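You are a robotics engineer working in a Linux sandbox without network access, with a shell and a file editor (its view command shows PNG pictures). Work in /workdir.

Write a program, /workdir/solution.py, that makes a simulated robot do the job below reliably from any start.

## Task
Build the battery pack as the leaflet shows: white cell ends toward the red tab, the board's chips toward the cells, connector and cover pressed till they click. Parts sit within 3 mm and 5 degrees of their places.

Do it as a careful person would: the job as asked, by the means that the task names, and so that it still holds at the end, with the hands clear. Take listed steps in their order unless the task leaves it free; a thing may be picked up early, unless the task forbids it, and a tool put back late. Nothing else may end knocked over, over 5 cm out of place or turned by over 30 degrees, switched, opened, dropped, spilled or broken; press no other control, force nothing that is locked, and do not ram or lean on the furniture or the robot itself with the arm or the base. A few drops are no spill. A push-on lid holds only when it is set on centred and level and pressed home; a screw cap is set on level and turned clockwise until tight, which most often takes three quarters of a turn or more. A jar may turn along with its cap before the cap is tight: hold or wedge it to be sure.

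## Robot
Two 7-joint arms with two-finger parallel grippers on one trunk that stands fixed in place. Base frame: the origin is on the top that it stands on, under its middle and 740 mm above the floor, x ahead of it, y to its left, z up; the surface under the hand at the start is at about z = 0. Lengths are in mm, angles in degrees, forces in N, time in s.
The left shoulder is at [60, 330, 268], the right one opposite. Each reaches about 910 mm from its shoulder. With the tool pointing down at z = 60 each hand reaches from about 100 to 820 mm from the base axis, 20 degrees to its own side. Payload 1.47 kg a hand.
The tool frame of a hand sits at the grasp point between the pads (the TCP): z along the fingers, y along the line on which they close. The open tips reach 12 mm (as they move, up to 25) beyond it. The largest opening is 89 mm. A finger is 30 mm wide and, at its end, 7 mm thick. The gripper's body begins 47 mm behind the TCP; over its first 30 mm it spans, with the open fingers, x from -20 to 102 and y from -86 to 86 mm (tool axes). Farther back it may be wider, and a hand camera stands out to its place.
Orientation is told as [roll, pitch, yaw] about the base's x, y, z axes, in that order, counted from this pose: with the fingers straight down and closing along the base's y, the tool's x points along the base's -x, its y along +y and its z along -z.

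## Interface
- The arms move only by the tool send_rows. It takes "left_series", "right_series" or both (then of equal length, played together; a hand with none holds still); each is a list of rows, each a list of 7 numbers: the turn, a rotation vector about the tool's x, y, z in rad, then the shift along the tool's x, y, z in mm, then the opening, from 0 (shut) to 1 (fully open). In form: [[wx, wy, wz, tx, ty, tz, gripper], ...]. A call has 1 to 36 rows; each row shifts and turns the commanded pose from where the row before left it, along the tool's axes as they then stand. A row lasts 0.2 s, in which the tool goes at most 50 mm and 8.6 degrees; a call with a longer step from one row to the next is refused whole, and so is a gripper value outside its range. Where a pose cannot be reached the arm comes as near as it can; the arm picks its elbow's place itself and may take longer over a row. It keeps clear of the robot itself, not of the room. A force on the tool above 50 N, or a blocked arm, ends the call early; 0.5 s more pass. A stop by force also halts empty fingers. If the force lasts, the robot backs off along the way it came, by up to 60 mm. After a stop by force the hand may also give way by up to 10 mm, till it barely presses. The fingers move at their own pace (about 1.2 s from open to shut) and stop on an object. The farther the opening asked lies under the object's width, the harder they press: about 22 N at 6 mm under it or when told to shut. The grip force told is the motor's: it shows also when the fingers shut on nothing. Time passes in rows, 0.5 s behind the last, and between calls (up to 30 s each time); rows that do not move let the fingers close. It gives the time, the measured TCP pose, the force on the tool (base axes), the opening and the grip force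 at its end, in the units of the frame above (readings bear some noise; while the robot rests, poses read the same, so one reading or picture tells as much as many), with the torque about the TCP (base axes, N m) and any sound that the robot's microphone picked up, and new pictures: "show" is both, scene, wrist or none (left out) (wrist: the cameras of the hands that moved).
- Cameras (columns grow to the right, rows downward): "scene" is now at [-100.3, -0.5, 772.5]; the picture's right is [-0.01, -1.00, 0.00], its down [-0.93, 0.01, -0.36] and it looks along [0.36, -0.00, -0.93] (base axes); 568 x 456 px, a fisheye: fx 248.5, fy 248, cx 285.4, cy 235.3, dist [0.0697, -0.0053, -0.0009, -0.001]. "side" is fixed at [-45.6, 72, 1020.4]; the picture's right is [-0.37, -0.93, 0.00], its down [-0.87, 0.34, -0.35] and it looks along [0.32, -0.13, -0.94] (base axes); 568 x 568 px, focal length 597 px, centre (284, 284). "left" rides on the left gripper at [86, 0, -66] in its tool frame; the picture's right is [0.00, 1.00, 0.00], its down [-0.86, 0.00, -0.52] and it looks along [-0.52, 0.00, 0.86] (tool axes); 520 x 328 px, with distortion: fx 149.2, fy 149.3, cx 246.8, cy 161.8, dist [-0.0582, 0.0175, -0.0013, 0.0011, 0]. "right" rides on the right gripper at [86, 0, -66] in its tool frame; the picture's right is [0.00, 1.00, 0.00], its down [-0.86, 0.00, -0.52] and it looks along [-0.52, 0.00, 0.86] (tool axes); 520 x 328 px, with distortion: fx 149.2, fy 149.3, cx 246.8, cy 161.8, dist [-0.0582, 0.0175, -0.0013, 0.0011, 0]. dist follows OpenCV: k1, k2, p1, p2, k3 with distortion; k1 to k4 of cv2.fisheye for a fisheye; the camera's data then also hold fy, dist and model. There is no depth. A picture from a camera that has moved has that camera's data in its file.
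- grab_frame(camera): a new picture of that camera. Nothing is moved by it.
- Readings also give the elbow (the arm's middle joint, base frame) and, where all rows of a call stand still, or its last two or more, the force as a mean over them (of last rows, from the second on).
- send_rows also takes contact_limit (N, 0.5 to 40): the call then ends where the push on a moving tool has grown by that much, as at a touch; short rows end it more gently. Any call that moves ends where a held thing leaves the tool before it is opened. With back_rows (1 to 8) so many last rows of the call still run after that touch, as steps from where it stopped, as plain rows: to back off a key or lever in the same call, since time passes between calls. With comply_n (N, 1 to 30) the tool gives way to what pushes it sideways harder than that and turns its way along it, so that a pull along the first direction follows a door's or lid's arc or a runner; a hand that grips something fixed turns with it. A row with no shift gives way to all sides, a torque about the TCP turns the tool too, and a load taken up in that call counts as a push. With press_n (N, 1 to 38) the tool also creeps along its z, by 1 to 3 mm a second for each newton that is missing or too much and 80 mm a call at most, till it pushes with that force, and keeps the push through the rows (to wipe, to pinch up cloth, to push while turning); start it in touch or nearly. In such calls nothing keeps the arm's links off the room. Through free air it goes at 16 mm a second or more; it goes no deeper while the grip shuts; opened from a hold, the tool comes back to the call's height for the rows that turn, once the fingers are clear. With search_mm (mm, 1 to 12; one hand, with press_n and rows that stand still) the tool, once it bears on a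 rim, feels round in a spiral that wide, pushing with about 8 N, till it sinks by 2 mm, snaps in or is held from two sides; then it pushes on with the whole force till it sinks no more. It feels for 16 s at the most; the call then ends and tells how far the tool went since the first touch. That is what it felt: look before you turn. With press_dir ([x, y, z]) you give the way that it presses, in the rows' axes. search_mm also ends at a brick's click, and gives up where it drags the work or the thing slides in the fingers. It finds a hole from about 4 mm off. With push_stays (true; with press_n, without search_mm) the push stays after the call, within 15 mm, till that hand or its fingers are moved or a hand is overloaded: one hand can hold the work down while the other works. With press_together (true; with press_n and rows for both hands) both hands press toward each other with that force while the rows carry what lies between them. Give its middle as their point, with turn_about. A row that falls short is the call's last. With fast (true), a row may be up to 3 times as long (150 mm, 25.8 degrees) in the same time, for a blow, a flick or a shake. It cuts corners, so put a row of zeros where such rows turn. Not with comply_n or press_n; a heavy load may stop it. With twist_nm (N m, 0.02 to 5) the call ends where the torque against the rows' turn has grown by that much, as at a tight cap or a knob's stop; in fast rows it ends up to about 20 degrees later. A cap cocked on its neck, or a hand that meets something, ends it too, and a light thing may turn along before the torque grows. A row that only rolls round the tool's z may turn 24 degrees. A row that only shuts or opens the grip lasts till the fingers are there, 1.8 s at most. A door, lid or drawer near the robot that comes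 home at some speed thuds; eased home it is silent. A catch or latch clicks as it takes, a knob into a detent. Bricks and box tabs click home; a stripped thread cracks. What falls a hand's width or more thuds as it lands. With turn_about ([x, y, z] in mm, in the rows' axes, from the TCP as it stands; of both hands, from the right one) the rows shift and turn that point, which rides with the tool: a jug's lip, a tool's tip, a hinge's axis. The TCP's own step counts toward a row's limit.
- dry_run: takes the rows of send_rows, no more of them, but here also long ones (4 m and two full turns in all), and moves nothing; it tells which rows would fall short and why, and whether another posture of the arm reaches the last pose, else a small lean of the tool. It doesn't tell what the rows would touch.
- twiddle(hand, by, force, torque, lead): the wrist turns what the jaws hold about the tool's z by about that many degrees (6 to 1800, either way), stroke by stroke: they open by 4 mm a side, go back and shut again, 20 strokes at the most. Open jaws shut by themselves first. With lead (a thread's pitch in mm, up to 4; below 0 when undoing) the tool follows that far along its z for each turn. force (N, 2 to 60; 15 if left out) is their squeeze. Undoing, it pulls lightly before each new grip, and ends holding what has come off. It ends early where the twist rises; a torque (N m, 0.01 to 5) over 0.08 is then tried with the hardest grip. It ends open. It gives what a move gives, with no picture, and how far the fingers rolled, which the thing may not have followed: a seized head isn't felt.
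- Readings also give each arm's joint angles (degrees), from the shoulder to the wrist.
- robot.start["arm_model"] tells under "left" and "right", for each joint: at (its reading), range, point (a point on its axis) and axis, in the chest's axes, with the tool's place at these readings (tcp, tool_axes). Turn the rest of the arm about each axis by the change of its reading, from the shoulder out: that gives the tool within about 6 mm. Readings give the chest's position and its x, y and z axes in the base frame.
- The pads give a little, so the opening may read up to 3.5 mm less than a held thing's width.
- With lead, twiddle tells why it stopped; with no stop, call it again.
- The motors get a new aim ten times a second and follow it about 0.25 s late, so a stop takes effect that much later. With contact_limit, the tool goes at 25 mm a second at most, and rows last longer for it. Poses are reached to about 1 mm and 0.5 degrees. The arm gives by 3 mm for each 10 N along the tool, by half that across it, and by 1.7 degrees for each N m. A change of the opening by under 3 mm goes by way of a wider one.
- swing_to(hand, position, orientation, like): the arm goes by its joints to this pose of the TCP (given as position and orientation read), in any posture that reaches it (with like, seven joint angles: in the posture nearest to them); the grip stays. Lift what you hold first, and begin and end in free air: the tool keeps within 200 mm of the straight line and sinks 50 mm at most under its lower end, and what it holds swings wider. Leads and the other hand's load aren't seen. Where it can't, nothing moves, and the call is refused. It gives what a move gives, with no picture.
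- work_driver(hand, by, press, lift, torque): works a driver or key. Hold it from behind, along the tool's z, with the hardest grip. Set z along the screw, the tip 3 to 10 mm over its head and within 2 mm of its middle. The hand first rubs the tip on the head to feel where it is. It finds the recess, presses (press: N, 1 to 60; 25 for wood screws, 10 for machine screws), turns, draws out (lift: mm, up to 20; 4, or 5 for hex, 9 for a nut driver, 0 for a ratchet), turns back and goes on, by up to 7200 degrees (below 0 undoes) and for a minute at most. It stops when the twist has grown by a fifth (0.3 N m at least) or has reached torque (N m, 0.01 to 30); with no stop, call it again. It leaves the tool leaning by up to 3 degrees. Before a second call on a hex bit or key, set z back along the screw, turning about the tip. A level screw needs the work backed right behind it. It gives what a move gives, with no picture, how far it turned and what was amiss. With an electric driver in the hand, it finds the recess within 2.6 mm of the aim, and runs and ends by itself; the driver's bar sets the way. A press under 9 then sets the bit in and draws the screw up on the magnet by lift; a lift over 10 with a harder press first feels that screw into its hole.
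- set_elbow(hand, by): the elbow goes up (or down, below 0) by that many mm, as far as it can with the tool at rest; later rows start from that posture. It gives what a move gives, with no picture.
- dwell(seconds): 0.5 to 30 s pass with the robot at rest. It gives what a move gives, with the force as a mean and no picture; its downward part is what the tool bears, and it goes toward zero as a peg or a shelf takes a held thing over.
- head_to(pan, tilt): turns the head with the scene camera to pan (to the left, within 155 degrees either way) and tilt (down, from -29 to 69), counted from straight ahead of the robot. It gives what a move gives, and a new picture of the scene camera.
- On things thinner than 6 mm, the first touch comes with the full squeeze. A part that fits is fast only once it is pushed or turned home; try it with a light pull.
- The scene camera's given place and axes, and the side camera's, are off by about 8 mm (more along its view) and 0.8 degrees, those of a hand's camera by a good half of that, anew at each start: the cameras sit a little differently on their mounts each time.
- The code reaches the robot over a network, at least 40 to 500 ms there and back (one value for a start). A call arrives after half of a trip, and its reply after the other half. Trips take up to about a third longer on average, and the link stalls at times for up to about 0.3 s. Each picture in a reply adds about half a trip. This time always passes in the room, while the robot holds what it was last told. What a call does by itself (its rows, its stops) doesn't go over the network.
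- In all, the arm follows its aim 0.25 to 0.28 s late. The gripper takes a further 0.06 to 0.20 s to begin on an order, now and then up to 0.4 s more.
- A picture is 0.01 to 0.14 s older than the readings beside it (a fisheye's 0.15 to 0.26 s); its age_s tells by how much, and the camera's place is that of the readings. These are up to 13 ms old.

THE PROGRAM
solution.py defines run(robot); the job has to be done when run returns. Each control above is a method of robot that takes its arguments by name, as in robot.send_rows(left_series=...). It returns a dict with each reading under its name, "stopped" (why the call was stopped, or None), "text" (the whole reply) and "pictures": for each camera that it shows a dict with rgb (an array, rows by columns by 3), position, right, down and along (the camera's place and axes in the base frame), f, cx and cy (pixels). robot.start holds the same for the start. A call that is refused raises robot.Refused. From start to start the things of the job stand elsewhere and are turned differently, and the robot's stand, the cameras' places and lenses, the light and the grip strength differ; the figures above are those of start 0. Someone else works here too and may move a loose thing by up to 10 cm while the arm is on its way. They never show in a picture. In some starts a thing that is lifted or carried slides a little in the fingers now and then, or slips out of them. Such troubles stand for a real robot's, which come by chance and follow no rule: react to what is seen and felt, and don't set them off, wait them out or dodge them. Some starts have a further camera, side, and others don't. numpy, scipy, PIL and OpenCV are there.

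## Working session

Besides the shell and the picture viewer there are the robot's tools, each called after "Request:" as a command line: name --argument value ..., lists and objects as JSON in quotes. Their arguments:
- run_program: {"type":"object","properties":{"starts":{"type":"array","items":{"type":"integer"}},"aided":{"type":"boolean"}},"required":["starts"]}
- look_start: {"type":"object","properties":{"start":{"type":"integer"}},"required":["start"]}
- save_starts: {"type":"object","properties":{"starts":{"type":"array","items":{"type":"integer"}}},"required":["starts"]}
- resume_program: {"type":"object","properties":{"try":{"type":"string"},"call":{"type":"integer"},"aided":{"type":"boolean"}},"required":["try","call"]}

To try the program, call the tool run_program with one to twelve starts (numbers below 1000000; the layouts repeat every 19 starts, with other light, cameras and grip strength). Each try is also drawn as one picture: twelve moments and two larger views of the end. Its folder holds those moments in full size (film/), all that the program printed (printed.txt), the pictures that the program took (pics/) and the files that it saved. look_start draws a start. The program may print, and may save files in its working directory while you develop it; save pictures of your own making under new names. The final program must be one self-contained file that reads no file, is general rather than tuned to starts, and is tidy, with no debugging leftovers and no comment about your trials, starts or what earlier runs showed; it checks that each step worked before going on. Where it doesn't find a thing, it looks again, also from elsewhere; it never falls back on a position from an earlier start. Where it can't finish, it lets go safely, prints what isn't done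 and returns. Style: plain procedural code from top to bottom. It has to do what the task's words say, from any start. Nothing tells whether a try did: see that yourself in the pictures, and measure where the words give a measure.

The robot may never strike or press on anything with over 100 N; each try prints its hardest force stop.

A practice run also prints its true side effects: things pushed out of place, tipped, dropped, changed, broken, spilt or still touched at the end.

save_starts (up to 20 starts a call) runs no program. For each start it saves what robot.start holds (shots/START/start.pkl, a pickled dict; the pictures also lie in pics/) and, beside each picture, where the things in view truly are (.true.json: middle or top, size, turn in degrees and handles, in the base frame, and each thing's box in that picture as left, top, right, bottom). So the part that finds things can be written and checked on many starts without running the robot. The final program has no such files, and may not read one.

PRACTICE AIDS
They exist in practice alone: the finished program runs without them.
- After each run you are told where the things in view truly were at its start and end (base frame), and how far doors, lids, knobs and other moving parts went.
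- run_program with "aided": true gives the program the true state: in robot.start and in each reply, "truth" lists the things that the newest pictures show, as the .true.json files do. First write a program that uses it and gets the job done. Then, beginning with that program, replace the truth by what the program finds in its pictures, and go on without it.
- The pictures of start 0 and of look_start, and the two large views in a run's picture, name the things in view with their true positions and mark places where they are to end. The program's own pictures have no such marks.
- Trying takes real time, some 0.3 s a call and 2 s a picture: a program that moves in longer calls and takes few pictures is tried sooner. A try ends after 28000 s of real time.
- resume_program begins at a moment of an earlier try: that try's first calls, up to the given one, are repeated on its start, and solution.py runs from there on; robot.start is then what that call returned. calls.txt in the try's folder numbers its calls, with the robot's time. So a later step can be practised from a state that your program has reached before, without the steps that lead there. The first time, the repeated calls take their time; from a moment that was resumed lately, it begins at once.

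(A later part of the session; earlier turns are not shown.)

View /workdir/tmp/side0.png

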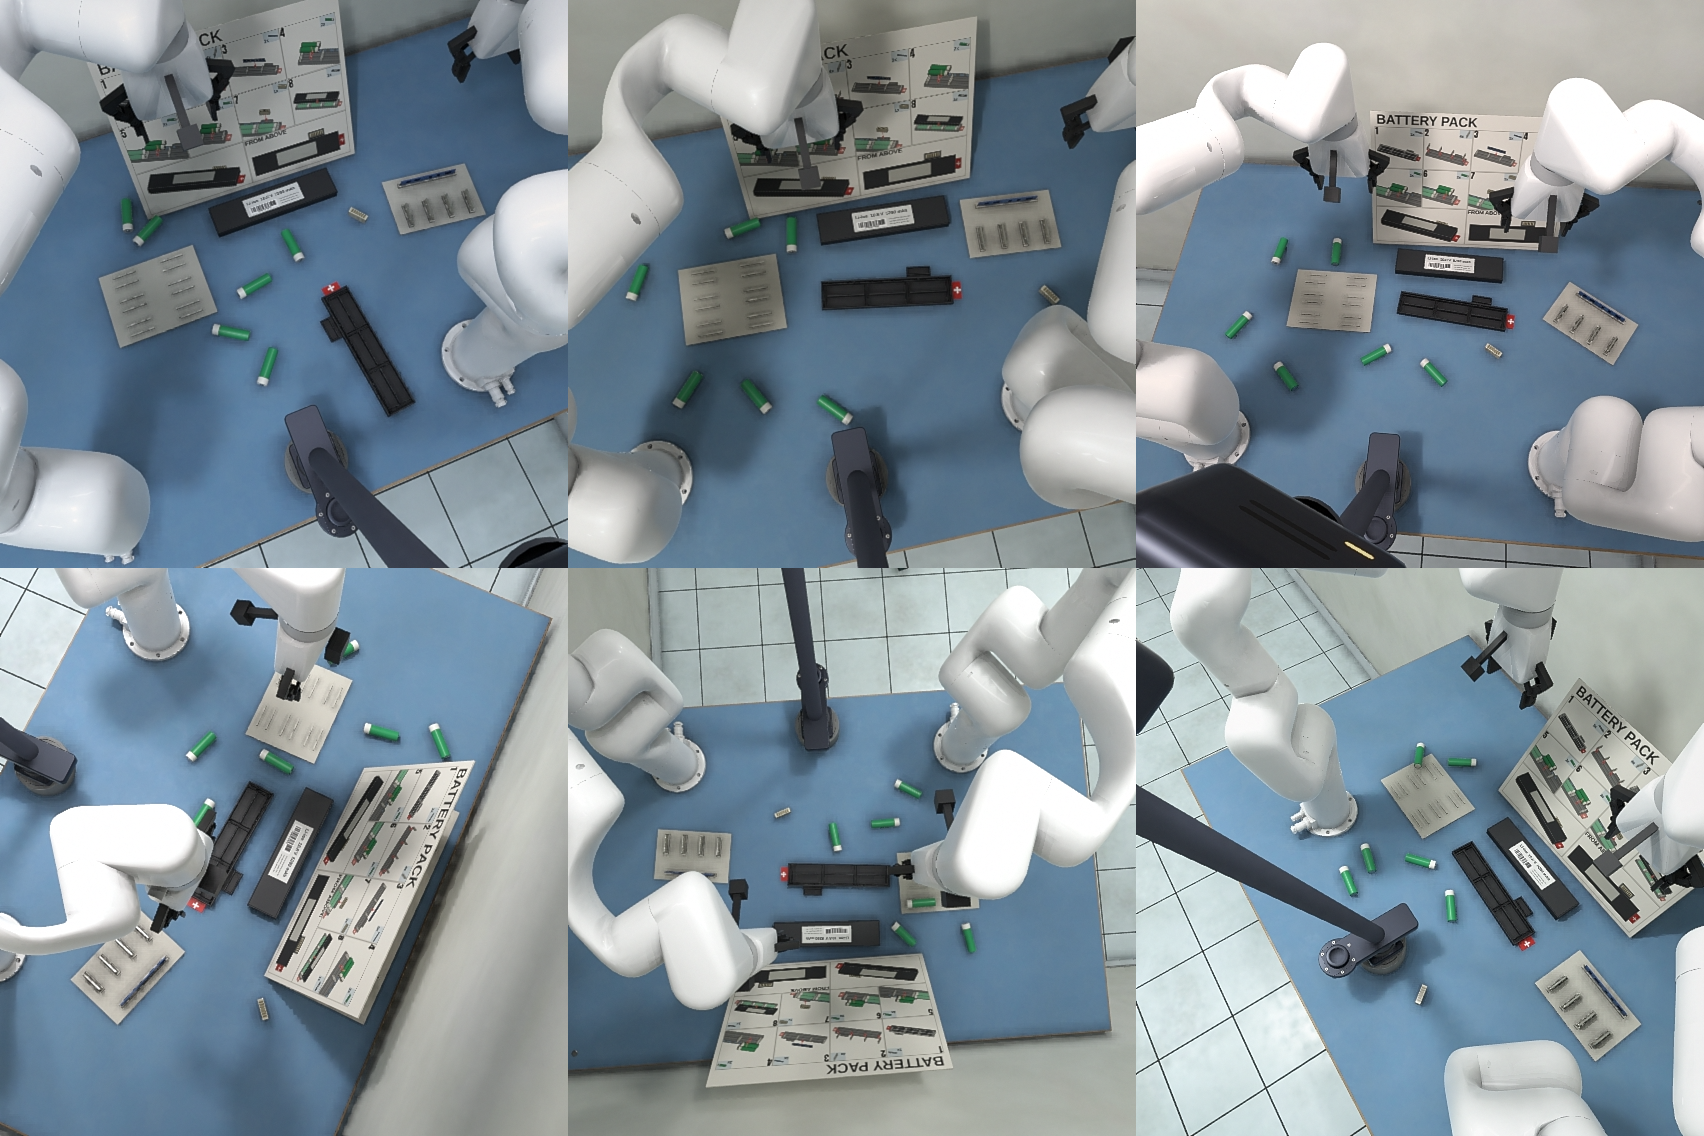

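View /workdir/tmp/side6.png

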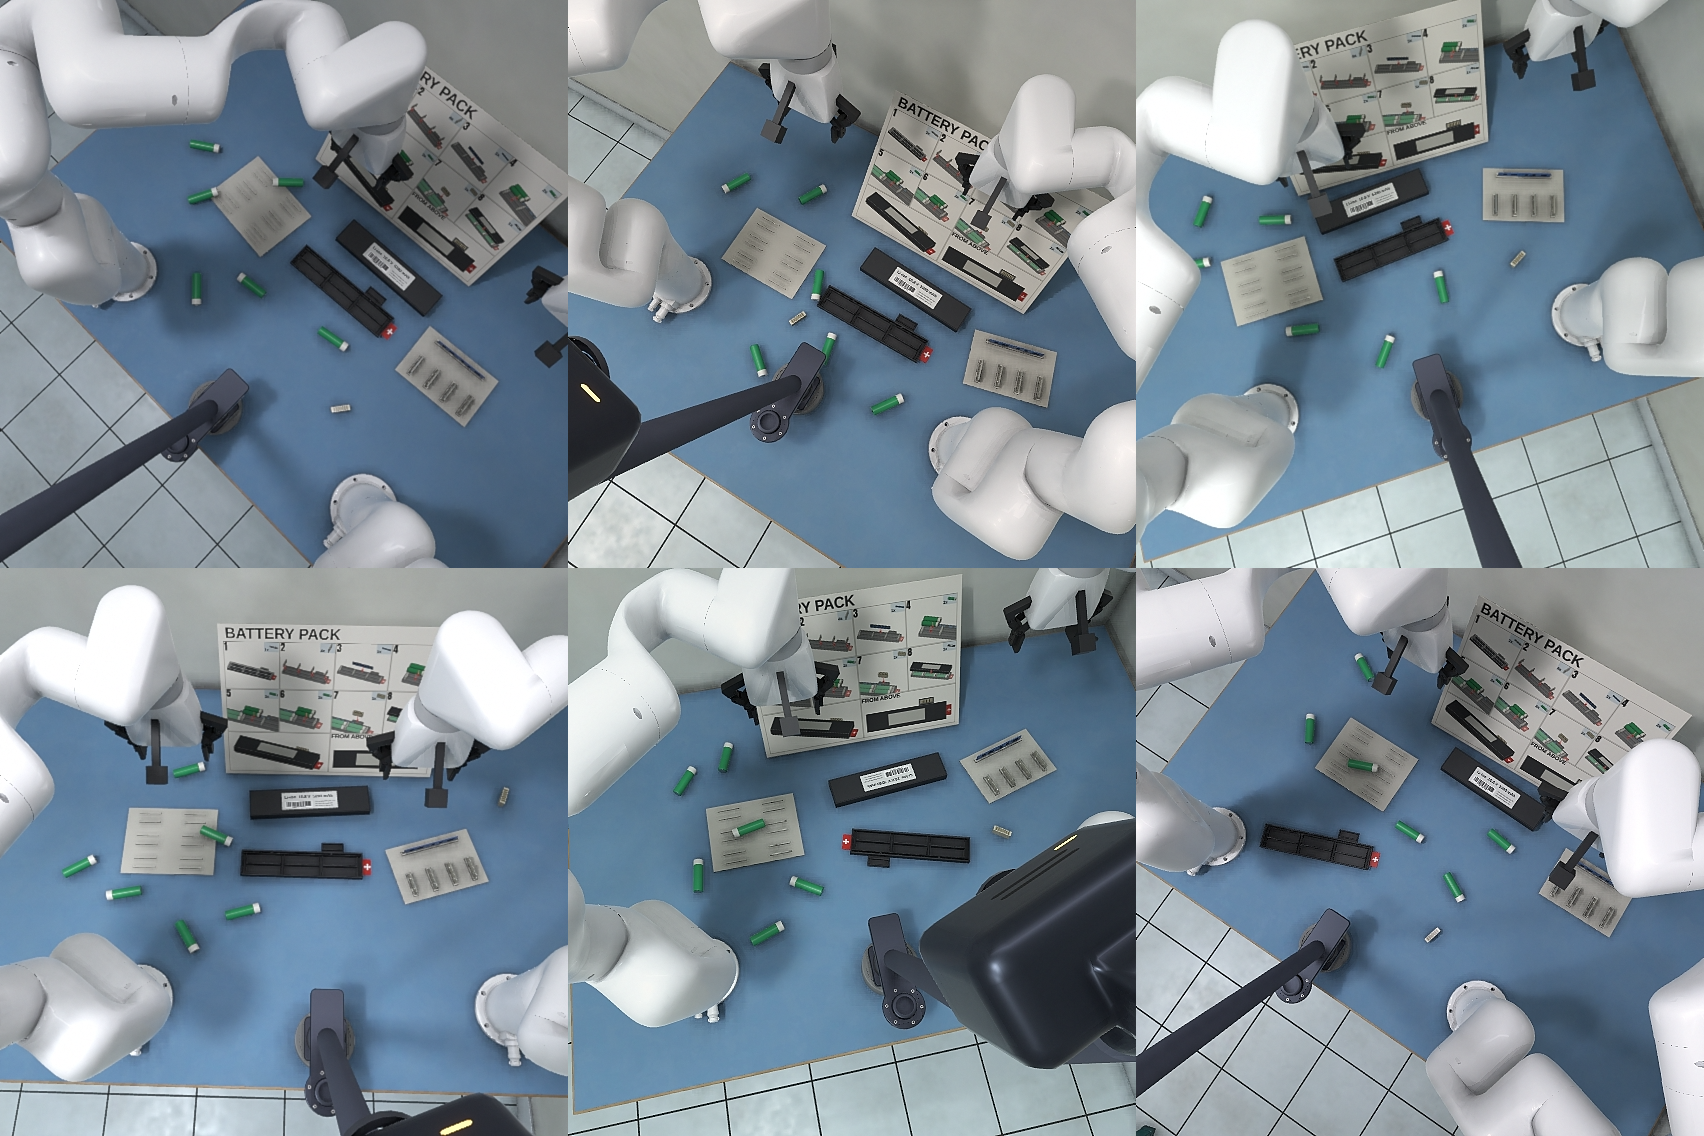

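View /workdir/tmp/side12.png

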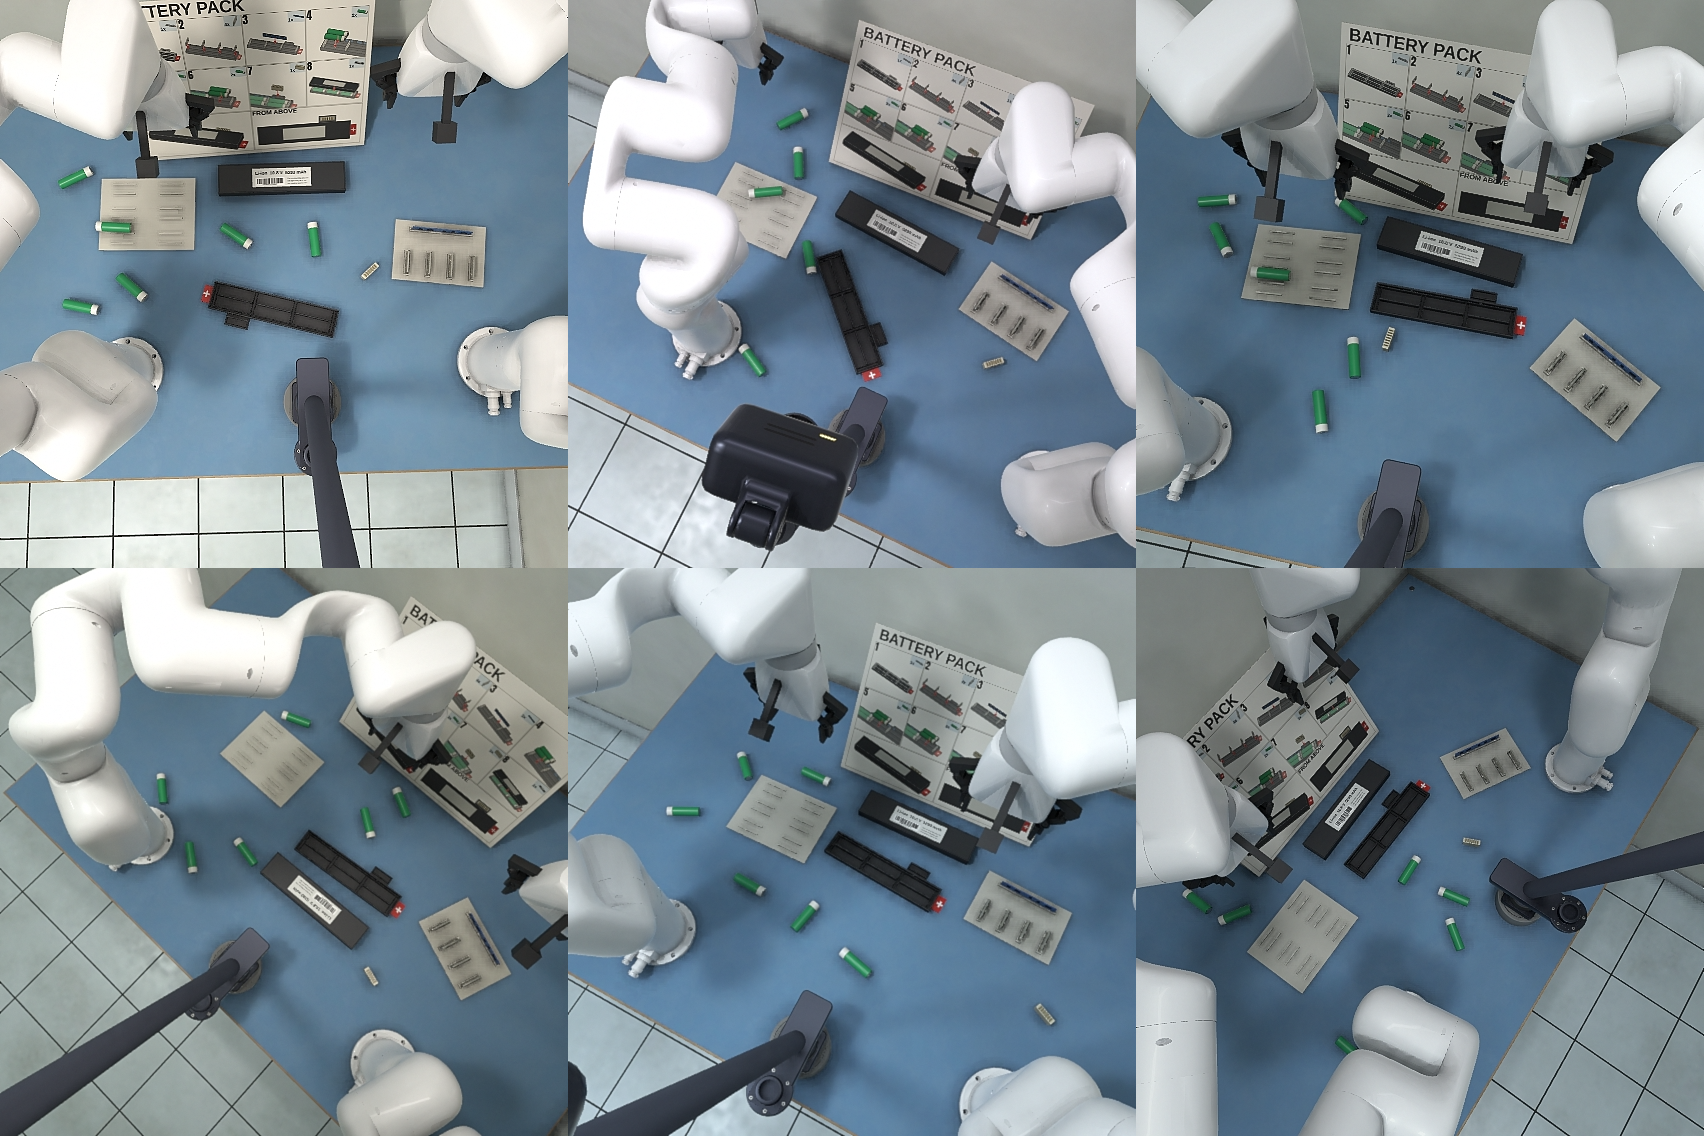

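```bash
cd /workdir; python3 - <<'E'
import json,glob,pickle
for i in [0,2,9]:
  for c in ['scene','side']:
    for t in json.load(open(f'/workdir/shots/{i}/pics/000_{c}.true.json'))['things']:
        if 'cell' not in t['name'] or t['tilt']: print(i,c,t)
E
```

```text
0 scene {'name': 'battery shell', 'centre': [148.0, -143.0, 6.0], 'size': [252.0, 74.0, 12.0], 'yaw': 6.0, 'tilt': 0, 'foot_top_z': [0.0, 12.0], 'box': [314, 215, 347, 288]}
0 scene {'name': 'battery cell', 'centre': [495.0, 131.0, 9.0], 'size': [65.0, 18.0, 18.0], 'yaw': 122.0, 'tilt': 99, 'foot_top_z': [-1.0, 19.0], 'box': [242, 158, 258, 168]}
0 scene {'name': 'contact plate', 'centre': [346.0, -333.0, 13.0], 'size': [3.0, 40.0, 18.0], 'yaw': -97.0, 'tilt': 0, 'foot_top_z': [4.0, 22.0]}
0 scene {'name': 'contact plate', 'centre': [341.0, -373.0, 13.0], 'size': [3.0, 40.0, 18.0], 'yaw': -97.0, 'tilt': 0, 'foot_top_z': [4.0, 22.0]}
0 scene {'name': 'contact plate', 'centre': [336.0, -413.0, 13.0], 'size': [3.0, 40.0, 18.0], 'yaw': -97.0, 'tilt': 0, 'foot_top_z': [4.0, 22.0]}
0 scene {'name': 'contact plate', 'centre': [331.0, -452.0, 13.0], 'size': [3.0, 40.0, 18.0], 'yaw': -97.0, 'tilt': 0, 'foot_top_z': [4.0, 22.0]}
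0 scene {'name': 'protection board', 'centre': [403.0, -401.0, 13.0], 'size': [110.0, 2.0, 18.0], 'yaw': -97.0, 'tilt': 0, 'foot_top_z': [4.0, 22.0], 'box': [375, 180, 403, 187]}
0 scene {'name': 'connector block', 'centre': [381.0, -246.0, 8.0], 'size': [36.0, 10.0, 16.0], 'yaw': 38.0, 'tilt': 0, 'foot_top_z': [0.0, 16.0], 'box': [347, 184, 356, 193]}
0 scene {'name': 'battery cover', 'centre': [465.0, -108.0, 10.0], 'size': [240.0, 56.0, 19.0], 'yaw': -90.0, 'tilt': 0, 'foot_top_z': [0.0, 19.0], 'box': [282, 161, 345, 178]}
0 scene {'name': 'slotted plate holder', 'centre': [364.0, -396.0, 5.0], 'size': [170.0, 115.0, 10.0], 'yaw': -97.0, 'tilt': 0, 'foot_top_z': [0.0, 10.0], 'box': [367, 179, 408, 208]}
0 scene {'name': 'leaflet', 'centre': [610.0, -89.0, 133.0], 'size': [420.0, 193.0, 265.0], 'yaw': -91.0, 'tilt': 0, 'foot_top_z': [0.0, 265.0], 'box': [245, 80, 377, 164]}
0 side {'name': 'battery shell', 'centre': [148.0, -143.0, 6.0], 'size': [252.0, 74.0, 12.0], 'yaw': 6.0, 'tilt': 0, 'foot_top_z': [0.0, 12.0], 'box': [320, 281, 416, 417]}
0 side {'name': 'battery cell', 'centre': [495.0, 131.0, 9.0], 'size': [65.0, 18.0, 18.0], 'yaw': 122.0, 'tilt': 99, 'foot_top_z': [-1.0, 19.0], 'box': [133, 215, 163, 246]}
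0 side {'name': 'contact plate', 'centre': [346.0, -333.0, 13.0], 'size': [3.0, 40.0, 18.0], 'yaw': -97.0, 'tilt': 0, 'foot_top_z': [4.0, 22.0], 'box': [404, 203, 414, 225]}
0 side {'name': 'contact plate', 'centre': [341.0, -373.0, 13.0], 'size': [3.0, 40.0, 18.0], 'yaw': -97.0, 'tilt': 0, 'foot_top_z': [4.0, 22.0], 'box': [424, 198, 434, 220]}
0 side {'name': 'contact plate', 'centre': [336.0, -413.0, 13.0], 'size': [3.0, 40.0, 18.0], 'yaw': -97.0, 'tilt': 0, 'foot_top_z': [4.0, 22.0], 'box': [444, 193, 455, 215]}
0 side {'name': 'contact plate', 'centre': [331.0, -452.0, 13.0], 'size': [3.0, 40.0, 18.0], 'yaw': -97.0, 'tilt': 0, 'foot_top_z': [4.0, 22.0], 'box': [464, 189, 475, 211]}
0 side {'name': 'protection board', 'centre': [403.0, -401.0, 13.0], 'size': [110.0, 2.0, 18.0], 'yaw': -97.0, 'tilt': 0, 'foot_top_z': [4.0, 22.0], 'box': [400, 169, 456, 186]}
0 side {'name': 'connector block', 'centre': [381.0, -246.0, 8.0], 'size': [36.0, 10.0, 16.0], 'yaw': 38.0, 'tilt': 0, 'foot_top_z': [0.0, 16.0], 'box': [348, 207, 368, 224]}
0 side {'name': 'battery cover', 'centre': [465.0, -108.0, 10.0], 'size': [240.0, 56.0, 19.0], 'yaw': -90.0, 'tilt': 0, 'foot_top_z': [0.0, 19.0], 'box': [208, 167, 338, 238]}
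0 side {'name': 'slotted plate holder', 'centre': [364.0, -396.0, 5.0], 'size': [170.0, 115.0, 10.0], 'yaw': -97.0, 'tilt': 0, 'foot_top_z': [0.0, 10.0], 'box': [382, 163, 486, 235]}
0 side {'name': 'leaflet', 'centre': [610.0, -89.0, 133.0], 'size': [420.0, 193.0, 265.0], 'yaw': -91.0, 'tilt': 0, 'foot_top_z': [0.0, 265.0], 'box': [86, 0, 355, 220]}
2 scene {'name': 'battery shell', 'centre': [372.0, -119.0, 6.0], 'size': [252.0, 74.0, 12.0], 'yaw': -96.0, 'tilt': 0, 'foot_top_z': [0.0, 12.0], 'box': [225, 176, 294, 207]}
2 scene {'name': 'contact plate', 'centre': [373.0, -343.0, 13.0], 'size': [3.0, 40.0, 18.0], 'yaw': -124.0, 'tilt': 0, 'foot_top_z': [4.0, 22.0]}
2 scene {'name': 'contact plate', 'centre': [351.0, -376.0, 13.0], 'size': [3.0, 40.0, 18.0], 'yaw': -124.0, 'tilt': 0, 'foot_top_z': [4.0, 22.0]}
2 scene {'name': 'contact plate', 'centre': [329.0, -409.0, 13.0], 'size': [3.0, 40.0, 18.0], 'yaw': -124.0, 'tilt': 0, 'foot_top_z': [4.0, 22.0]}
2 scene {'name': 'contact plate', 'centre': [307.0, -443.0, 13.0], 'size': [3.0, 40.0, 18.0], 'yaw': -124.0, 'tilt': 0, 'foot_top_z': [4.0, 22.0]}
2 scene {'name': 'protection board', 'centre': [394.0, -429.0, 13.0], 'size': [110.0, 2.0, 18.0], 'yaw': -124.0, 'tilt': 0, 'foot_top_z': [4.0, 22.0], 'box': [317, 154, 345, 161]}
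2 scene {'name': 'connector block', 'centre': [276.0, -198.0, 8.0], 'size': [36.0, 10.0, 16.0], 'yaw': -123.0, 'tilt': 0, 'foot_top_z': [0.0, 16.0], 'box': [283, 199, 294, 205]}
2 scene {'name': 'battery cover', 'centre': [472.0, -97.0, 10.0], 'size': [240.0, 56.0, 19.0], 'yaw': -92.0, 'tilt': 0, 'foot_top_z': [0.0, 19.0], 'box': [213, 153, 277, 186]}
2 scene {'name': 'leaflet', 'centre': [622.0, -126.0, 133.0], 'size': [420.0, 193.0, 265.0], 'yaw': -88.0, 'tilt': 0, 'foot_top_z': [0.0, 265.0], 'box': [160, 70, 296, 179]}
2 side {'name': 'battery shell', 'centre': [372.0, -119.0, 6.0], 'size': [252.0, 74.0, 12.0], 'yaw': -96.0, 'tilt': 0, 'foot_top_z': [0.0, 12.0], 'box': [261, 291, 379, 332]}
2 side {'name': 'contact plate', 'centre': [373.0, -343.0, 13.0], 'size': [3.0, 40.0, 18.0], 'yaw': -124.0, 'tilt': 0, 'foot_top_z': [4.0, 22.0], 'box': [420, 304, 431, 321]}
2 side {'name': 'contact plate', 'centre': [351.0, -376.0, 13.0], 'size': [3.0, 40.0, 18.0], 'yaw': -124.0, 'tilt': 0, 'foot_top_z': [4.0, 22.0], 'box': [436, 315, 448, 331]}
2 side {'name': 'contact plate', 'centre': [329.0, -409.0, 13.0], 'size': [3.0, 40.0, 18.0], 'yaw': -124.0, 'tilt': 0, 'foot_top_z': [4.0, 22.0], 'box': [452, 325, 464, 342]}
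2 side {'name': 'contact plate', 'centre': [307.0, -443.0, 13.0], 'size': [3.0, 40.0, 18.0], 'yaw': -124.0, 'tilt': 0, 'foot_top_z': [4.0, 22.0], 'box': [469, 336, 481, 353]}
2 side {'name': 'protection board', 'centre': [394.0, -429.0, 13.0], 'size': [110.0, 2.0, 18.0], 'yaw': -124.0, 'tilt': 0, 'foot_top_z': [4.0, 22.0], 'box': [442, 291, 489, 322]}
2 side {'name': 'connector block', 'centre': [276.0, -198.0, 8.0], 'size': [36.0, 10.0, 16.0], 'yaw': -123.0, 'tilt': 0, 'foot_top_z': [0.0, 16.0], 'box': [349, 344, 366, 359]}
2 side {'name': 'battery cover', 'centre': [472.0, -97.0, 10.0], 'size': [240.0, 56.0, 19.0], 'yaw': -92.0, 'tilt': 0, 'foot_top_z': [0.0, 19.0], 'box': [259, 248, 368, 284]}
2 side {'name': 'leaflet', 'centre': [622.0, -126.0, 133.0], 'size': [420.0, 193.0, 265.0], 'yaw': -88.0, 'tilt': 0, 'foot_top_z': [0.0, 265.0], 'box': [234, 110, 424, 250]}
9 scene {'name': 'battery shell', 'centre': [336.0, 34.0, 6.0], 'size': [252.0, 74.0, 12.0], 'yaw': -90.0, 'tilt': 0, 'foot_top_z': [0.0, 12.0], 'box': [293, 245, 363, 280]}
9 scene {'name': 'battery cell', 'centre': [378.0, 210.0, 13.0], 'size': [65.0, 18.0, 18.0], 'yaw': -112.0, 'tilt': 7, 'foot_top_z': [0.0, 26.0], 'box': [279, 227, 295, 241]}
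9 scene {'name': 'contact plate', 'centre': [288.0, -169.0, 13.0], 'size': [3.0, 40.0, 18.0], 'yaw': -73.0, 'tilt': 0, 'foot_top_z': [4.0, 22.0]}
9 scene {'name': 'contact plate', 'centre': [300.0, -207.0, 13.0], 'size': [3.0, 40.0, 18.0], 'yaw': -73.0, 'tilt': 0, 'foot_top_z': [4.0, 22.0]}
9 scene {'name': 'contact plate', 'centre': [312.0, -245.0, 13.0], 'size': [3.0, 40.0, 18.0], 'yaw': -73.0, 'tilt': 0, 'foot_top_z': [4.0, 22.0]}
9 scene {'name': 'contact plate', 'centre': [323.0, -284.0, 13.0], 'size': [3.0, 40.0, 18.0], 'yaw': -73.0, 'tilt': 0, 'foot_top_z': [4.0, 22.0]}
9 scene {'name': 'protection board', 'centre': [368.0, -207.0, 13.0], 'size': [110.0, 2.0, 18.0], 'yaw': -73.0, 'tilt': 0, 'foot_top_z': [4.0, 22.0], 'box': [381, 269, 411, 274]}
9 scene {'name': 'connector block', 'centre': [479.0, -363.0, 8.0], 'size': [36.0, 10.0, 16.0], 'yaw': 159.0, 'tilt': 0, 'foot_top_z': [0.0, 16.0], 'box': [432, 255, 439, 264]}
9 scene {'name': 'battery cover', 'centre': [457.0, 29.0, 10.0], 'size': [240.0, 56.0, 19.0], 'yaw': -86.0, 'tilt': 0, 'foot_top_z': [0.0, 19.0], 'box': [307, 218, 372, 249]}
9 scene {'name': 'slotted plate holder', 'centre': [330.0, -219.0, 5.0], 'size': [170.0, 115.0, 10.0], 'yaw': -73.0, 'tilt': 0, 'foot_top_z': [0.0, 10.0], 'box': [370, 266, 422, 303]}
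9 side {'name': 'battery shell', 'centre': [336.0, 34.0, 6.0], 'size': [252.0, 74.0, 12.0], 'yaw': -90.0, 'tilt': 0, 'foot_top_z': [0.0, 12.0], 'box': [240, 275, 371, 312]}
9 side {'name': 'battery cell', 'centre': [378.0, 210.0, 13.0], 'size': [65.0, 18.0, 18.0], 'yaw': -112.0, 'tilt': 7, 'foot_top_z': [0.0, 26.0], 'box': [200, 257, 233, 279]}
9 side {'name': 'contact plate', 'centre': [288.0, -169.0, 13.0], 'size': [3.0, 40.0, 18.0], 'yaw': -73.0, 'tilt': 0, 'foot_top_z': [4.0, 22.0], 'box': [408, 304, 418, 326]}
9 side {'name': 'contact plate', 'centre': [300.0, -207.0, 13.0], 'size': [3.0, 40.0, 18.0], 'yaw': -73.0, 'tilt': 0, 'foot_top_z': [4.0, 22.0], 'box': [428, 299, 438, 321]}
9 side {'name': 'contact plate', 'centre': [312.0, -245.0, 13.0], 'size': [3.0, 40.0, 18.0], 'yaw': -73.0, 'tilt': 0, 'foot_top_z': [4.0, 22.0], 'box': [447, 294, 458, 316]}
9 side {'name': 'contact plate', 'centre': [323.0, -284.0, 13.0], 'size': [3.0, 40.0, 18.0], 'yaw': -73.0, 'tilt': 0, 'foot_top_z': [4.0, 22.0], 'box': [466, 289, 478, 310]}
9 side {'name': 'protection board', 'centre': [368.0, -207.0, 13.0], 'size': [110.0, 2.0, 18.0], 'yaw': -73.0, 'tilt': 0, 'foot_top_z': [4.0, 22.0], 'box': [403, 268, 458, 286]}
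9 side {'name': 'connector block', 'centre': [479.0, -363.0, 8.0], 'size': [36.0, 10.0, 16.0], 'yaw': 159.0, 'tilt': 0, 'foot_top_z': [0.0, 16.0], 'box': [497, 219, 509, 239]}
9 side {'name': 'battery cover', 'centre': [457.0, 29.0, 10.0], 'size': [240.0, 56.0, 19.0], 'yaw': -86.0, 'tilt': 0, 'foot_top_z': [0.0, 19.0], 'box': [249, 217, 371, 252]}
9 side {'name': 'slotted plate holder', 'centre': [330.0, -219.0, 5.0], 'size': [170.0, 115.0, 10.0], 'yaw': -73.0, 'tilt': 0, 'foot_top_z': [0.0, 10.0], 'box': [385, 261, 489, 337]}
```

```bash
mkdir -p /workdir/dev && cd /workdir/dev && cat > lib0.py <<'E'
import math, pickle, json
import numpy as np, cv2
from scipy.spatial.transform import Rotation as Rot
R0=np.diag([-1.,1.,-1.])
def rot(roll=0,pitch=0,yaw=0): return Rot.from_euler('xyz',[roll,pitch,yaw],degrees=True).as_matrix()@R0
S={}
def init(robot):
    S['r']=robot; S['last']=robot.start; S['n']=0
    for h in ('left','right'):
        S[h]=[np.array(robot.start[h+'_position'],float),rot(*robot.start[h+'_orientation']),1.0]
def pose(h):
    r=S['last']; return np.array(r[h+'_position'],float),rot(*r[h+'_orientation'])
def rows_to(p0,Ra,p1,Rb,g,step=45,astep=8):
    w=Rot.from_matrix(Ra.T@Rb).as_rotvec()
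    n=max(1,math.ceil(np.linalg.norm(p1-p0)/step),math.ceil(np.degrees(np.linalg.norm(w))/astep))
    rows=[];R=Ra
    for i in range(n):
        rows.append([*map(float,w/n),*map(float,R.T@(p1-p0)/n),g]); R=R@Rot.from_rotvec(w/n).as_matrix()
    return rows
def go(h,p,R=None,g=None,step=45,astep=8,**kw):
    p0,Ra,g0=S[h]
    p=np.array(p,float); R=Ra if R is None else R; g=g0 if g is None else g
    rows=rows_to(p0,Ra,p,R,g,step,astep)
    for i in range(0,len(rows),36):
        r=S['r'].send_rows(**{h+'_series':rows[i:i+36]},**kw); S['last']=r
    S[h]=[p,R,g]
    q,Q=pose(h)
    print(h,'->',np.round(p,1),'err',np.round(q-p,1),np.round(np.degrees(Rot.from_matrix(Q@R.T).as_rotvec()),1),'F',r[h+'_wrist_force'],'w',r[h+'_width'],r['stopped'],'t',r['t'],r[h+'_joint angles'])
    if r['stopped']: S[h]=[q,Q,g]; print(r['text'])
    return r
def snap(cam,name):
    r=S['r'].grab_frame(camera=cam)
    pic=r['pictures'][cam]
    pickle.dump({'pic':pic,'truth':r.get('truth'),'read':{k:v for k,v in S['last'].items() if k!='pictures'}},open(name+'.pkl','wb'))
    return r
E
cat > ex1.py <<'E'
def run(robot):
    init(robot)
    print(robot.start.keys()); print(robot.start['truth'])
    T=robot.start['truth']
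    # start 9: leaflet near (600, 0)
    go('left',[350,330,300])
    go('right',[330,-100,260],rot(0,0,0))
    r=snap('right','a0'); print(r.keys(), r['text'])
    go('right',[400,-100,230],rot(0,-40,0))
    r=snap('right','a1'); print(r['truth'])
    snap('side','a2')
    r=robot.head_to(pan=0,tilt=45); print(r['text'])
E
cat lib0.py ex1.py > ../solution.py; python3 - <<'E'
import json
for c in ['left','right']:
  for t in json.load(open(f'/workdir/shots/9/pics/000_{c}.true.json'))['things']:
    if t['name']=='leaflet': print(t)
E
```

```text
(no output)
```

Request:
run_program --starts '[9]' --aided true

```text
start 9: the program ran to its end; ended at 9 s after 7 calls; force stops 0; side effects: none; picture: runs/002_start9/film.png
truly, at the start (base frame, mm): battery shell middle [336.0, 34.0, 6.0], turned -90.0 degrees; battery cell middle [378.0, 210.0, 13.0], turned -112.0 degrees; battery cell middle [227.0, 151.0, 9.0], turned -74.0 degrees; battery cell middle [310.0, 470.0, 9.0], turned -59.0 degrees; battery cell middle [176.0, 251.0, 9.0], turned -147.0 degrees; battery cell middle [258.0, 378.0, 9.0], turned 101.0 degrees; battery cell middle [526.0, 277.0, 9.0], turned -71.0 degrees; contact plate middle [288.0, -169.0, 13.0], turned -73.0 degrees; contact plate middle [300.0, -207.0, 13.0], turned -73.0 degrees; contact plate middle [312.0, -245.0, 13.0], turned -73.0 degrees; contact plate middle [323.0, -284.0, 13.0], turned -73.0 degrees; protection board middle [368.0, -207.0, 13.0], turned -73.0 degrees; connector block middle [479.0, -363.0, 8.0], turned 159.0 degrees; battery cover middle [457.0, 29.0, 10.0], turned -86.0 degrees; ribbed cell holder middle [370.0, 302.0, 4.0], turned -90.0 degrees; slotted plate holder middle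 [330.0, -219.0, 5.0], turned -73.0 degrees
truly, at the end (base frame, mm): battery shell middle [336.0, 34.0, 6.0], turned -90.0 degrees; battery cell middle [378.0, 210.0, 13.0], turned -112.0 degrees; battery cell middle [227.0, 151.0, 9.0], turned -74.0 degrees; battery cell middle [310.0, 470.0, 9.0], turned -59.0 degrees; battery cell middle [176.0, 251.0, 9.0], turned -147.0 degrees; battery cell middle [258.0, 378.0, 9.0], turned 101.0 degrees; battery cell middle [526.0, 277.0, 9.0], turned -71.0 degrees; contact plate middle [288.0, -169.0, 13.0], turned -73.0 degrees; contact plate middle [300.0, -207.0, 13.0], turned -73.0 degrees; contact plate middle [312.0, -245.0, 13.0], turned -73.0 degrees; contact plate middle [323.0, -284.0, 13.0], turned -73.0 degrees; protection board middle [368.0, -207.0, 13.0], turned -73.0 degrees; connector block middle [479.0, -363.0, 8.0], turned 159.0 degrees; battery cover middle [457.0, 29.0, 10.0], turned -86.0 degrees; slotted plate holder middle [330.0, -219.0, 5.0], turned -73.0 degrees; leaflet middle [619.0, -9.0, 133.0], turned -90.0 degrees
y cell', 'centre': [310.0, 470.0, 9.0], 'size': [65.0, 18.0, 18.0], 'yaw': -59.0, 'tilt': 0, 'foot_top_z': [0.0, 18.0]}, {'name': 'battery cell', 'centre': [176.0, 251.0, 9.0], 'size': [65.0, 18.0, 18.0], 'yaw': -147.0, 'tilt': 0, 'foot_top_z': [0.0, 18.0]}, {'name': 'battery cell', 'centre': [258.0, 378.0, 9.0], 'size': [65.0, 18.0, 18.0], 'yaw': 101.0, 'tilt': 0, 'foot_top_z': [0.0, 18.0]}, {'name': 'battery cell', 'centre': [526.0, 277.0, 9.0], 'size': [65.0, 18.0, 18.0], 'yaw': -71.0, 'tilt': 0, 'foot_top_z': [0.0, 18.0]}, {'name': 'contact plate', 'centre': [288.0, -169.0, 13.0], 'size': [3.0, 40.0, 18.0], 'yaw': -73.0, 'tilt': 0, 'foot_top_z': [4.0, 22.0]}, {'name': 'contact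 plate', 'centre': [300.0, -207.0, 13.0], 'size': [3.0, 40.0, 18.0], 'yaw': -73.0, 'tilt': 0, 'foot_top_z': [4.0, 22.0]}, {'name': 'contact plate', 'centre': [312.0, -245.0, 13.0], 'size': [3.0, 40.0, 18.0], 'yaw': -73.0, 'tilt': 0, 'foot_top_z': [4.0, 22.0]}, {'name': 'contact plate', 'centre': [323.0, -284.0, 13.0], 'size': [3.0, 40.0, 18.0], 'yaw': -73.0, 'tilt': 0, 'foot_top_z': [4.0, 22.0]}, {'name': 'protection board', 'centre': [368.0, -207.0, 13.0], 'size': [110.0, 2.0, 18.0], 'yaw': -73.0, 'tilt': 0, 'foot_top_z': [4.0, 22.0]}, {'name': 'connector block', 'centre': [479.0, -363.0, 8.0], 'size': [36.0, 10.0, 16.0], 'yaw': 159.0, 'tilt': 0, 'foot_top_z': [0.0, 16.0]}, {'name': 'battery cover', 'centre': [457.0, 29.0, 10.0], 'size': [240.0, 56.0, 19.0], 'yaw': -86.0, 'tilt': 0, 'foot_top_z': [0.0, 19.0]}, {'name': 'slotted plate holder', 'centre': [330.0, -219.0, 5.0], 'size': [170.0, 115.0, 10.0], 'yaw': -73.0, 'tilt': 0, 'foot_top_z': [0.0, 10.0]}, {'name': 'leaflet', 'centre': [619.0, -9.0, 133.0], 'size': [420.0, 193.0, 265.0], 'yaw': -90.0, 'tilt': 0, 'foot_top_z': [0.0, 265.0]}]
t: 8.2
left_position: [349.7, 329.1, 299.3]
left_orientation: [0.0, 0.0, 0.0]
left_wrist_force: [-0.2, -0.3, 0.8]
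left_moment: [0.02, -0.03, -0.02]
left_width: 88.9
left_grasp_force: 0.0
left_joint angles: [30.2, -41.2, -21.7, 137.6, -14.2, 81.8, -164.4]
left_elbow: [-65.5, 424.5, 523.5]
right_position: [399.7, -100.0, 229.1]
right_orientation: [0.0, -39.8, 0.1]
right_wrist_force: [0.0, -0.2, 0.0]
right_moment: [0.0, -0.02, 0.0]
right_width: 88.9
right_grasp_force: 0.0
right_joint angles: [41.0, -27.8, 0.7, 154.2, -51.2, 32.5, -99.2]
right_elbow: [-11.3, -390.0, 550.9]
chest position: [-0.0, 0.2, 268.0]
chest axes: [[1.0, 0.0, 0.0], [0.0, 1.0, 0.0], [0.0, 0.0, 1.0]]
head pan, tilt: [0.0, 45.1]
```

```bash
cd /workdir; ls -R runs | head -50; cat runs/002_start9/calls.txt; grep -v "^\[{" runs/002_start9/printed.txt | cut -c1-400 | head -40; ls
```

```text
runs:
002_start9

runs/002_start9:
a0.pkl
a1.pkl
a2.pkl
calls.txt
film
film.png
pics
printed.txt
solution.py

runs/002_start9/film:
00_0s.png
01_0s.png
02_6s.png
03_6s.png
04_6s.png
05_6s.png
06_8s.png
07_8s.png
08_8s.png
09_8s.png
10_9s.png
11_9s.png

runs/002_start9/pics:
000_left.json
000_left.png
000_right.json
000_right.png
000_scene.json
000_scene.png
000_side.json
000_side.png
003_right.json
003_right.png
006_right.json
006_right.png
007_side.json
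007_side.png
008_scene.json
008_scene.png
1 2.1 s send_rows
2 3.4 s send_rows
3 3.7 s grab_frame
4 5.7 s send_rows
5 6.0 s grab_frame
6 6.5 s grab_frame
7 8.2 s head_to
dict_keys(['stopped', 'text', 't', 'left_position', 'left_orientation', 'left_wrist_force', 'left_moment', 'left_width', 'left_grasp_force', 'left_joint angles', 'left_elbow', 'right_position', 'right_orientation', 'right_wrist_force', 'right_moment', 'right_width', 'right_grasp_force', 'right_joint angles', 'right_elbow', 'chest position', 'chest axes', 'head pan, tilt', 'truth', 'pictures', 'arm
left -> [350. 330. 300.] err [-0.5 -0.7 -0.6] [0. 0. 0.] F [0.0, -0.3, 0.5] w 88.9 None t 2.1 [30.1, -41.3, -21.7, 137.6, -14.2, 81.8, -164.4]
right -> [ 330. -100.  260.] err [-0.6 -0.8 -1. ] [-0.1 -0.1 -0. ] F [0.9, 0.8, -0.8] w 88.9 None t 3.4 [58.9, -24.7, -15.9, 134.8, -7.1, 69.3, -133.1]
dict_keys(['stopped', 'text', 'taken', 'truth', 'pictures']) taken
right -> [ 400. -100.  230.] err [-0.4  0.1 -1.1] [-0.   0.3  0.1] F [-0.3, 0.8, 0.2] w 88.9 None t 5.7 [41.0, -27.8, 0.7, 154.1, -51.1, 32.6, -99.3]
t: 8.2
left_position: [349.7, 329.1, 299.3]
left_orientation: [0.0, 0.0, 0.0]
left_wrist_force: [-0.2, -0.3, 0.8]
left_moment: [0.02, -0.03, -0.02]
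left_width: 88.9
left_grasp_force: 0.0
left_joint angles: [30.2, -41.2, -21.7, 137.6, -14.2, 81.8, -164.4]
left_elbow: [-65.5, 424.5, 523.5]
right_position: [399.7, -100.0, 229.1]
right_orientation: [0.0, -39.8, 0.1]
right_wrist_force: [0.0, -0.2, 0.0]
right_moment: [0.0, -0.02, 0.0]
right_width: 88.9
right_grasp_force: 0.0
right_joint angles: [41.0, -27.8, 0.7, 154.2, -51.2, 32.5, -99.2]
right_elbow: [-11.3, -390.0, 550.9]
chest position: [-0.0, 0.2, 268.0]
chest axes: [[1.0, 0.0, 0.0], [0.0, 1.0, 0.0], [0.0, 0.0, 1.0]]
head pan, tilt: [0.0, 45.1]
dev
pics
runs
shots
solution.py
start0
tmp
```

View /workdir/runs/002_start9/film.png

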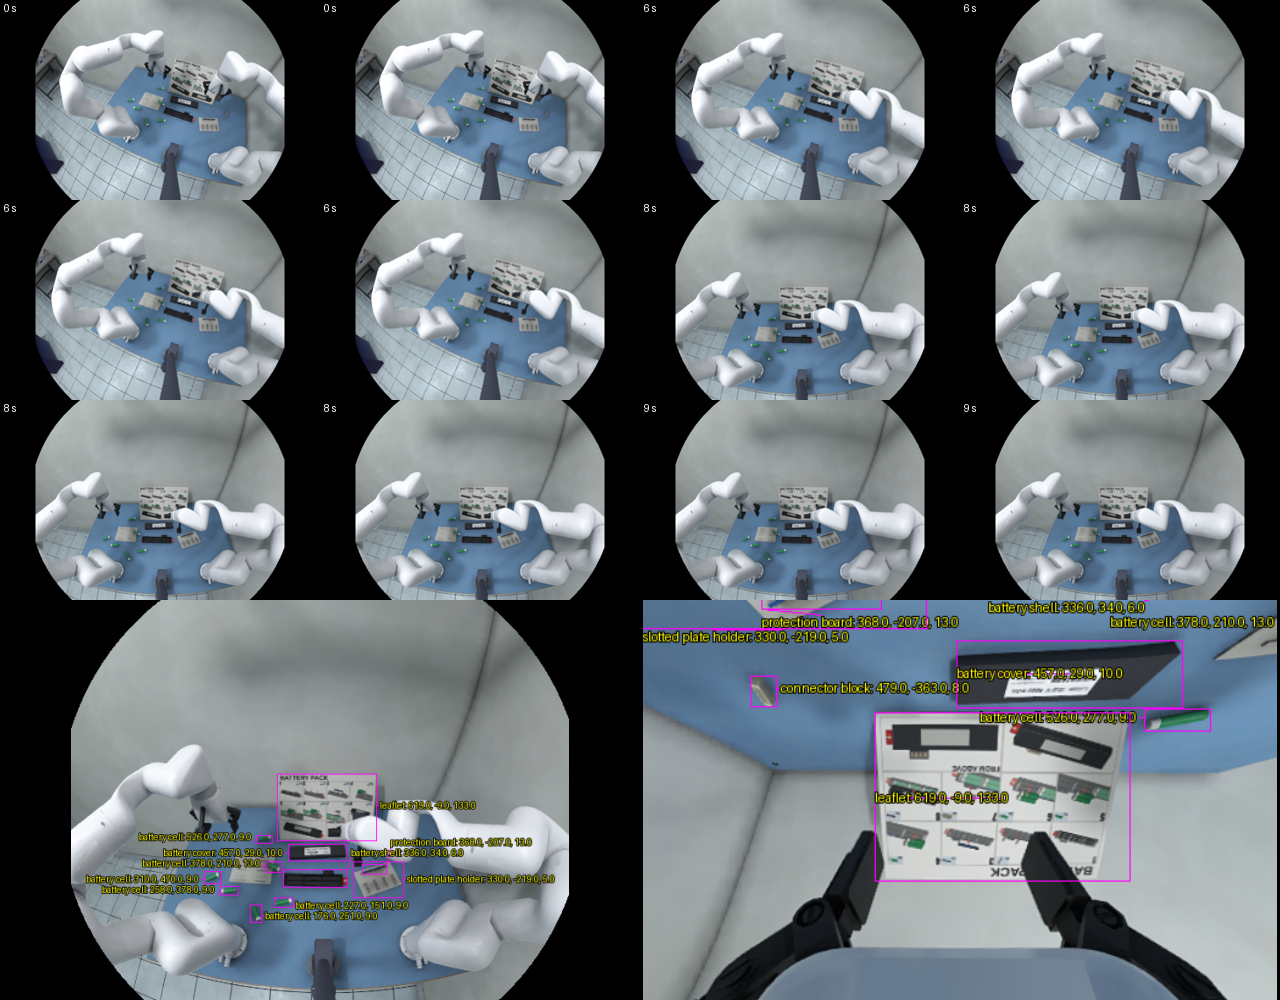

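```bash
cd /workdir; cat > dev/cam.py <<'E'
import numpy as np, cv2, pickle, json
def Kof(p): return np.array([[p['f'],0,p['cx']],[0,p.get('fy',p['f']),p['cy']],[0,0,1.]])
def axes(p): return np.array([p['right'],p['down'],p['along']],float)
def project(p,X):
    X=np.asarray(X,float); sh=X.shape[:-1]
    c=(X.reshape(-1,3)-np.array(p['position']))@axes(p).T
    z=np.maximum(c[:,2],1e-6); x=c[:,0]/z; y=c[:,1]/z
    m=p.get('model')
    if m=='fisheye':
        r=np.hypot(c[:,0],c[:,1])+1e-12; th=np.arctan2(r,c[:,2]); k=p['dist']; t2=th*th
        d=th*(1+t2*(k[0]+t2*(k[1]+t2*(k[2]+t2*k[3])))); x=c[:,0]/r*d; y=c[:,1]/r*d
    elif m=='radial':
        k1,k2,p1,p2,k3=p['dist']; r2=x*x+y*y; f=1+r2*(k1+r2*(k2+r2*k3))
        x,y=x*f+2*p1*x*y+p2*(r2+2*x*x),y*f+p1*(r2+2*y*y)+2*p2*x*y
    return np.stack([p['f']*x+p['cx'],p.get('fy',p['f'])*y+p['cy']],-1).reshape(*sh,2)
def rays(p,uv):
    uv=np.asarray(uv,float).reshape(-1,1,2); m=p.get('model')
    if m=='fisheye': n=cv2.fisheye.undistortPoints(uv,Kof(p),np.array(p['dist'],float))
    else: n=cv2.undistortPointsIter(uv,Kof(p),np.array(p.get('dist',[0,0,0,0,0]),float),None,None,(3,30,1e-9))
    n=n.reshape(-1,2); return np.c_[n,np.ones(len(n))]@axes(p)
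def onz(p,uv,z):
    d=rays(p,uv); o=np.array(p['position']); return o+d*((z-o[2])/d[:,2:3])
def warp(p,o,ex,ey,w,h,interp=cv2.INTER_CUBIC):
    j,i=np.meshgrid(np.arange(w),np.arange(h))
    X=np.array(o)+j[...,None]*np.array(ex)+i[...,None]*np.array(ey)
    uv=project(p,X).astype(np.float32)
    return cv2.remap(np.ascontiguousarray(p['rgb']),uv[...,0],uv[...,1],interp)
def load(f): return pickle.load(open(f,'rb'))
def save(f,rgb): cv2.imwrite(f,np.ascontiguousarray(rgb[...,::-1]))
def loadpng(f):
    p=json.load(open(f[:-4]+'.json')); p['rgb']=cv2.imread(f)[...,::-1].copy(); return p
E
cd dev; python3 - <<'E'
from cam import *
p=load('../runs/002_start9/a1.pkl')['pic']
s=520/634
print(onz(p,[[(877-643)*s,(879-600)*s]],265), onz(p,[[(877-643)*s,(715-600)*s]],0))
E
```

```text
[[ 695.9699422 -238.3939325  265.       ]] [[ 5.26262778e+02 -2.10432136e+02  2.84217094e-14]]
```

```bash
cd /workdir/dev; cat > ex1.py <<'E'
def run(robot):
    init(robot)
    go('left',[350,400,300])
    go('right',[330,-100,260],rot(0,0,0))
    go('right',[450,-160,260],rot(0,-45,0))
    a=math.radians(27); up=np.array([math.sin(a),0,math.cos(a)]); n=np.array([-math.cos(a),0,math.sin(a)])
    R=rot(0,-50,0)
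    k=0
    for s,ys in ((210,[-165,-60,45,150]),(125,[150,45,-60,-165])):
        for y in ys:
            c=np.array([523,y,0])+up*s+n*100
            go('right',c-R@[86,0,-66],R)
            snap('right',f'L{k}'); k+=1
    R=rot(0,-25,0)
    for y in (-110,95):
        c=np.array([523,y,0])+up*60+n*135
        go('right',c-R@[86,0,-66],R)
        snap('right',f'L{k}'); k+=1
    go('right',[400,0,200],rot())
    k=0
    for p,yaw in (([400,-30,45],0),([400,30,45],0),([400,100,45],0),([370,-30,45],0),([336,-110,40],-90),([336,0,40],-90),([336,30,40],90),([336,140,40],90),([280,-30,40],179)):
        go('right',p,rot(0,0,yaw)); snap('right',f'S{k}'); k+=1
    go('right',[350,-200,100],rot(0,0,17))
    k=0
    for p,yaw in (([350,-210,50],17),([430,-190,50],17),([320,-220,50],-73),([330,-280,50],-73),([310,-200,50],-163)):
        go('right',p,rot(0,0,yaw)); snap('right',f'H{k}'); k+=1
    k=0
    for p,yaw in (([485,-345,45],69),([500,-370,45],-21),([470,-385,45],-111)):
        go('right',p,rot(0,0,yaw)); snap('right',f'C{k}'); k+=1
E
cat lib0.py ex1.py > ../solution.py
```

```text
(no output)
```

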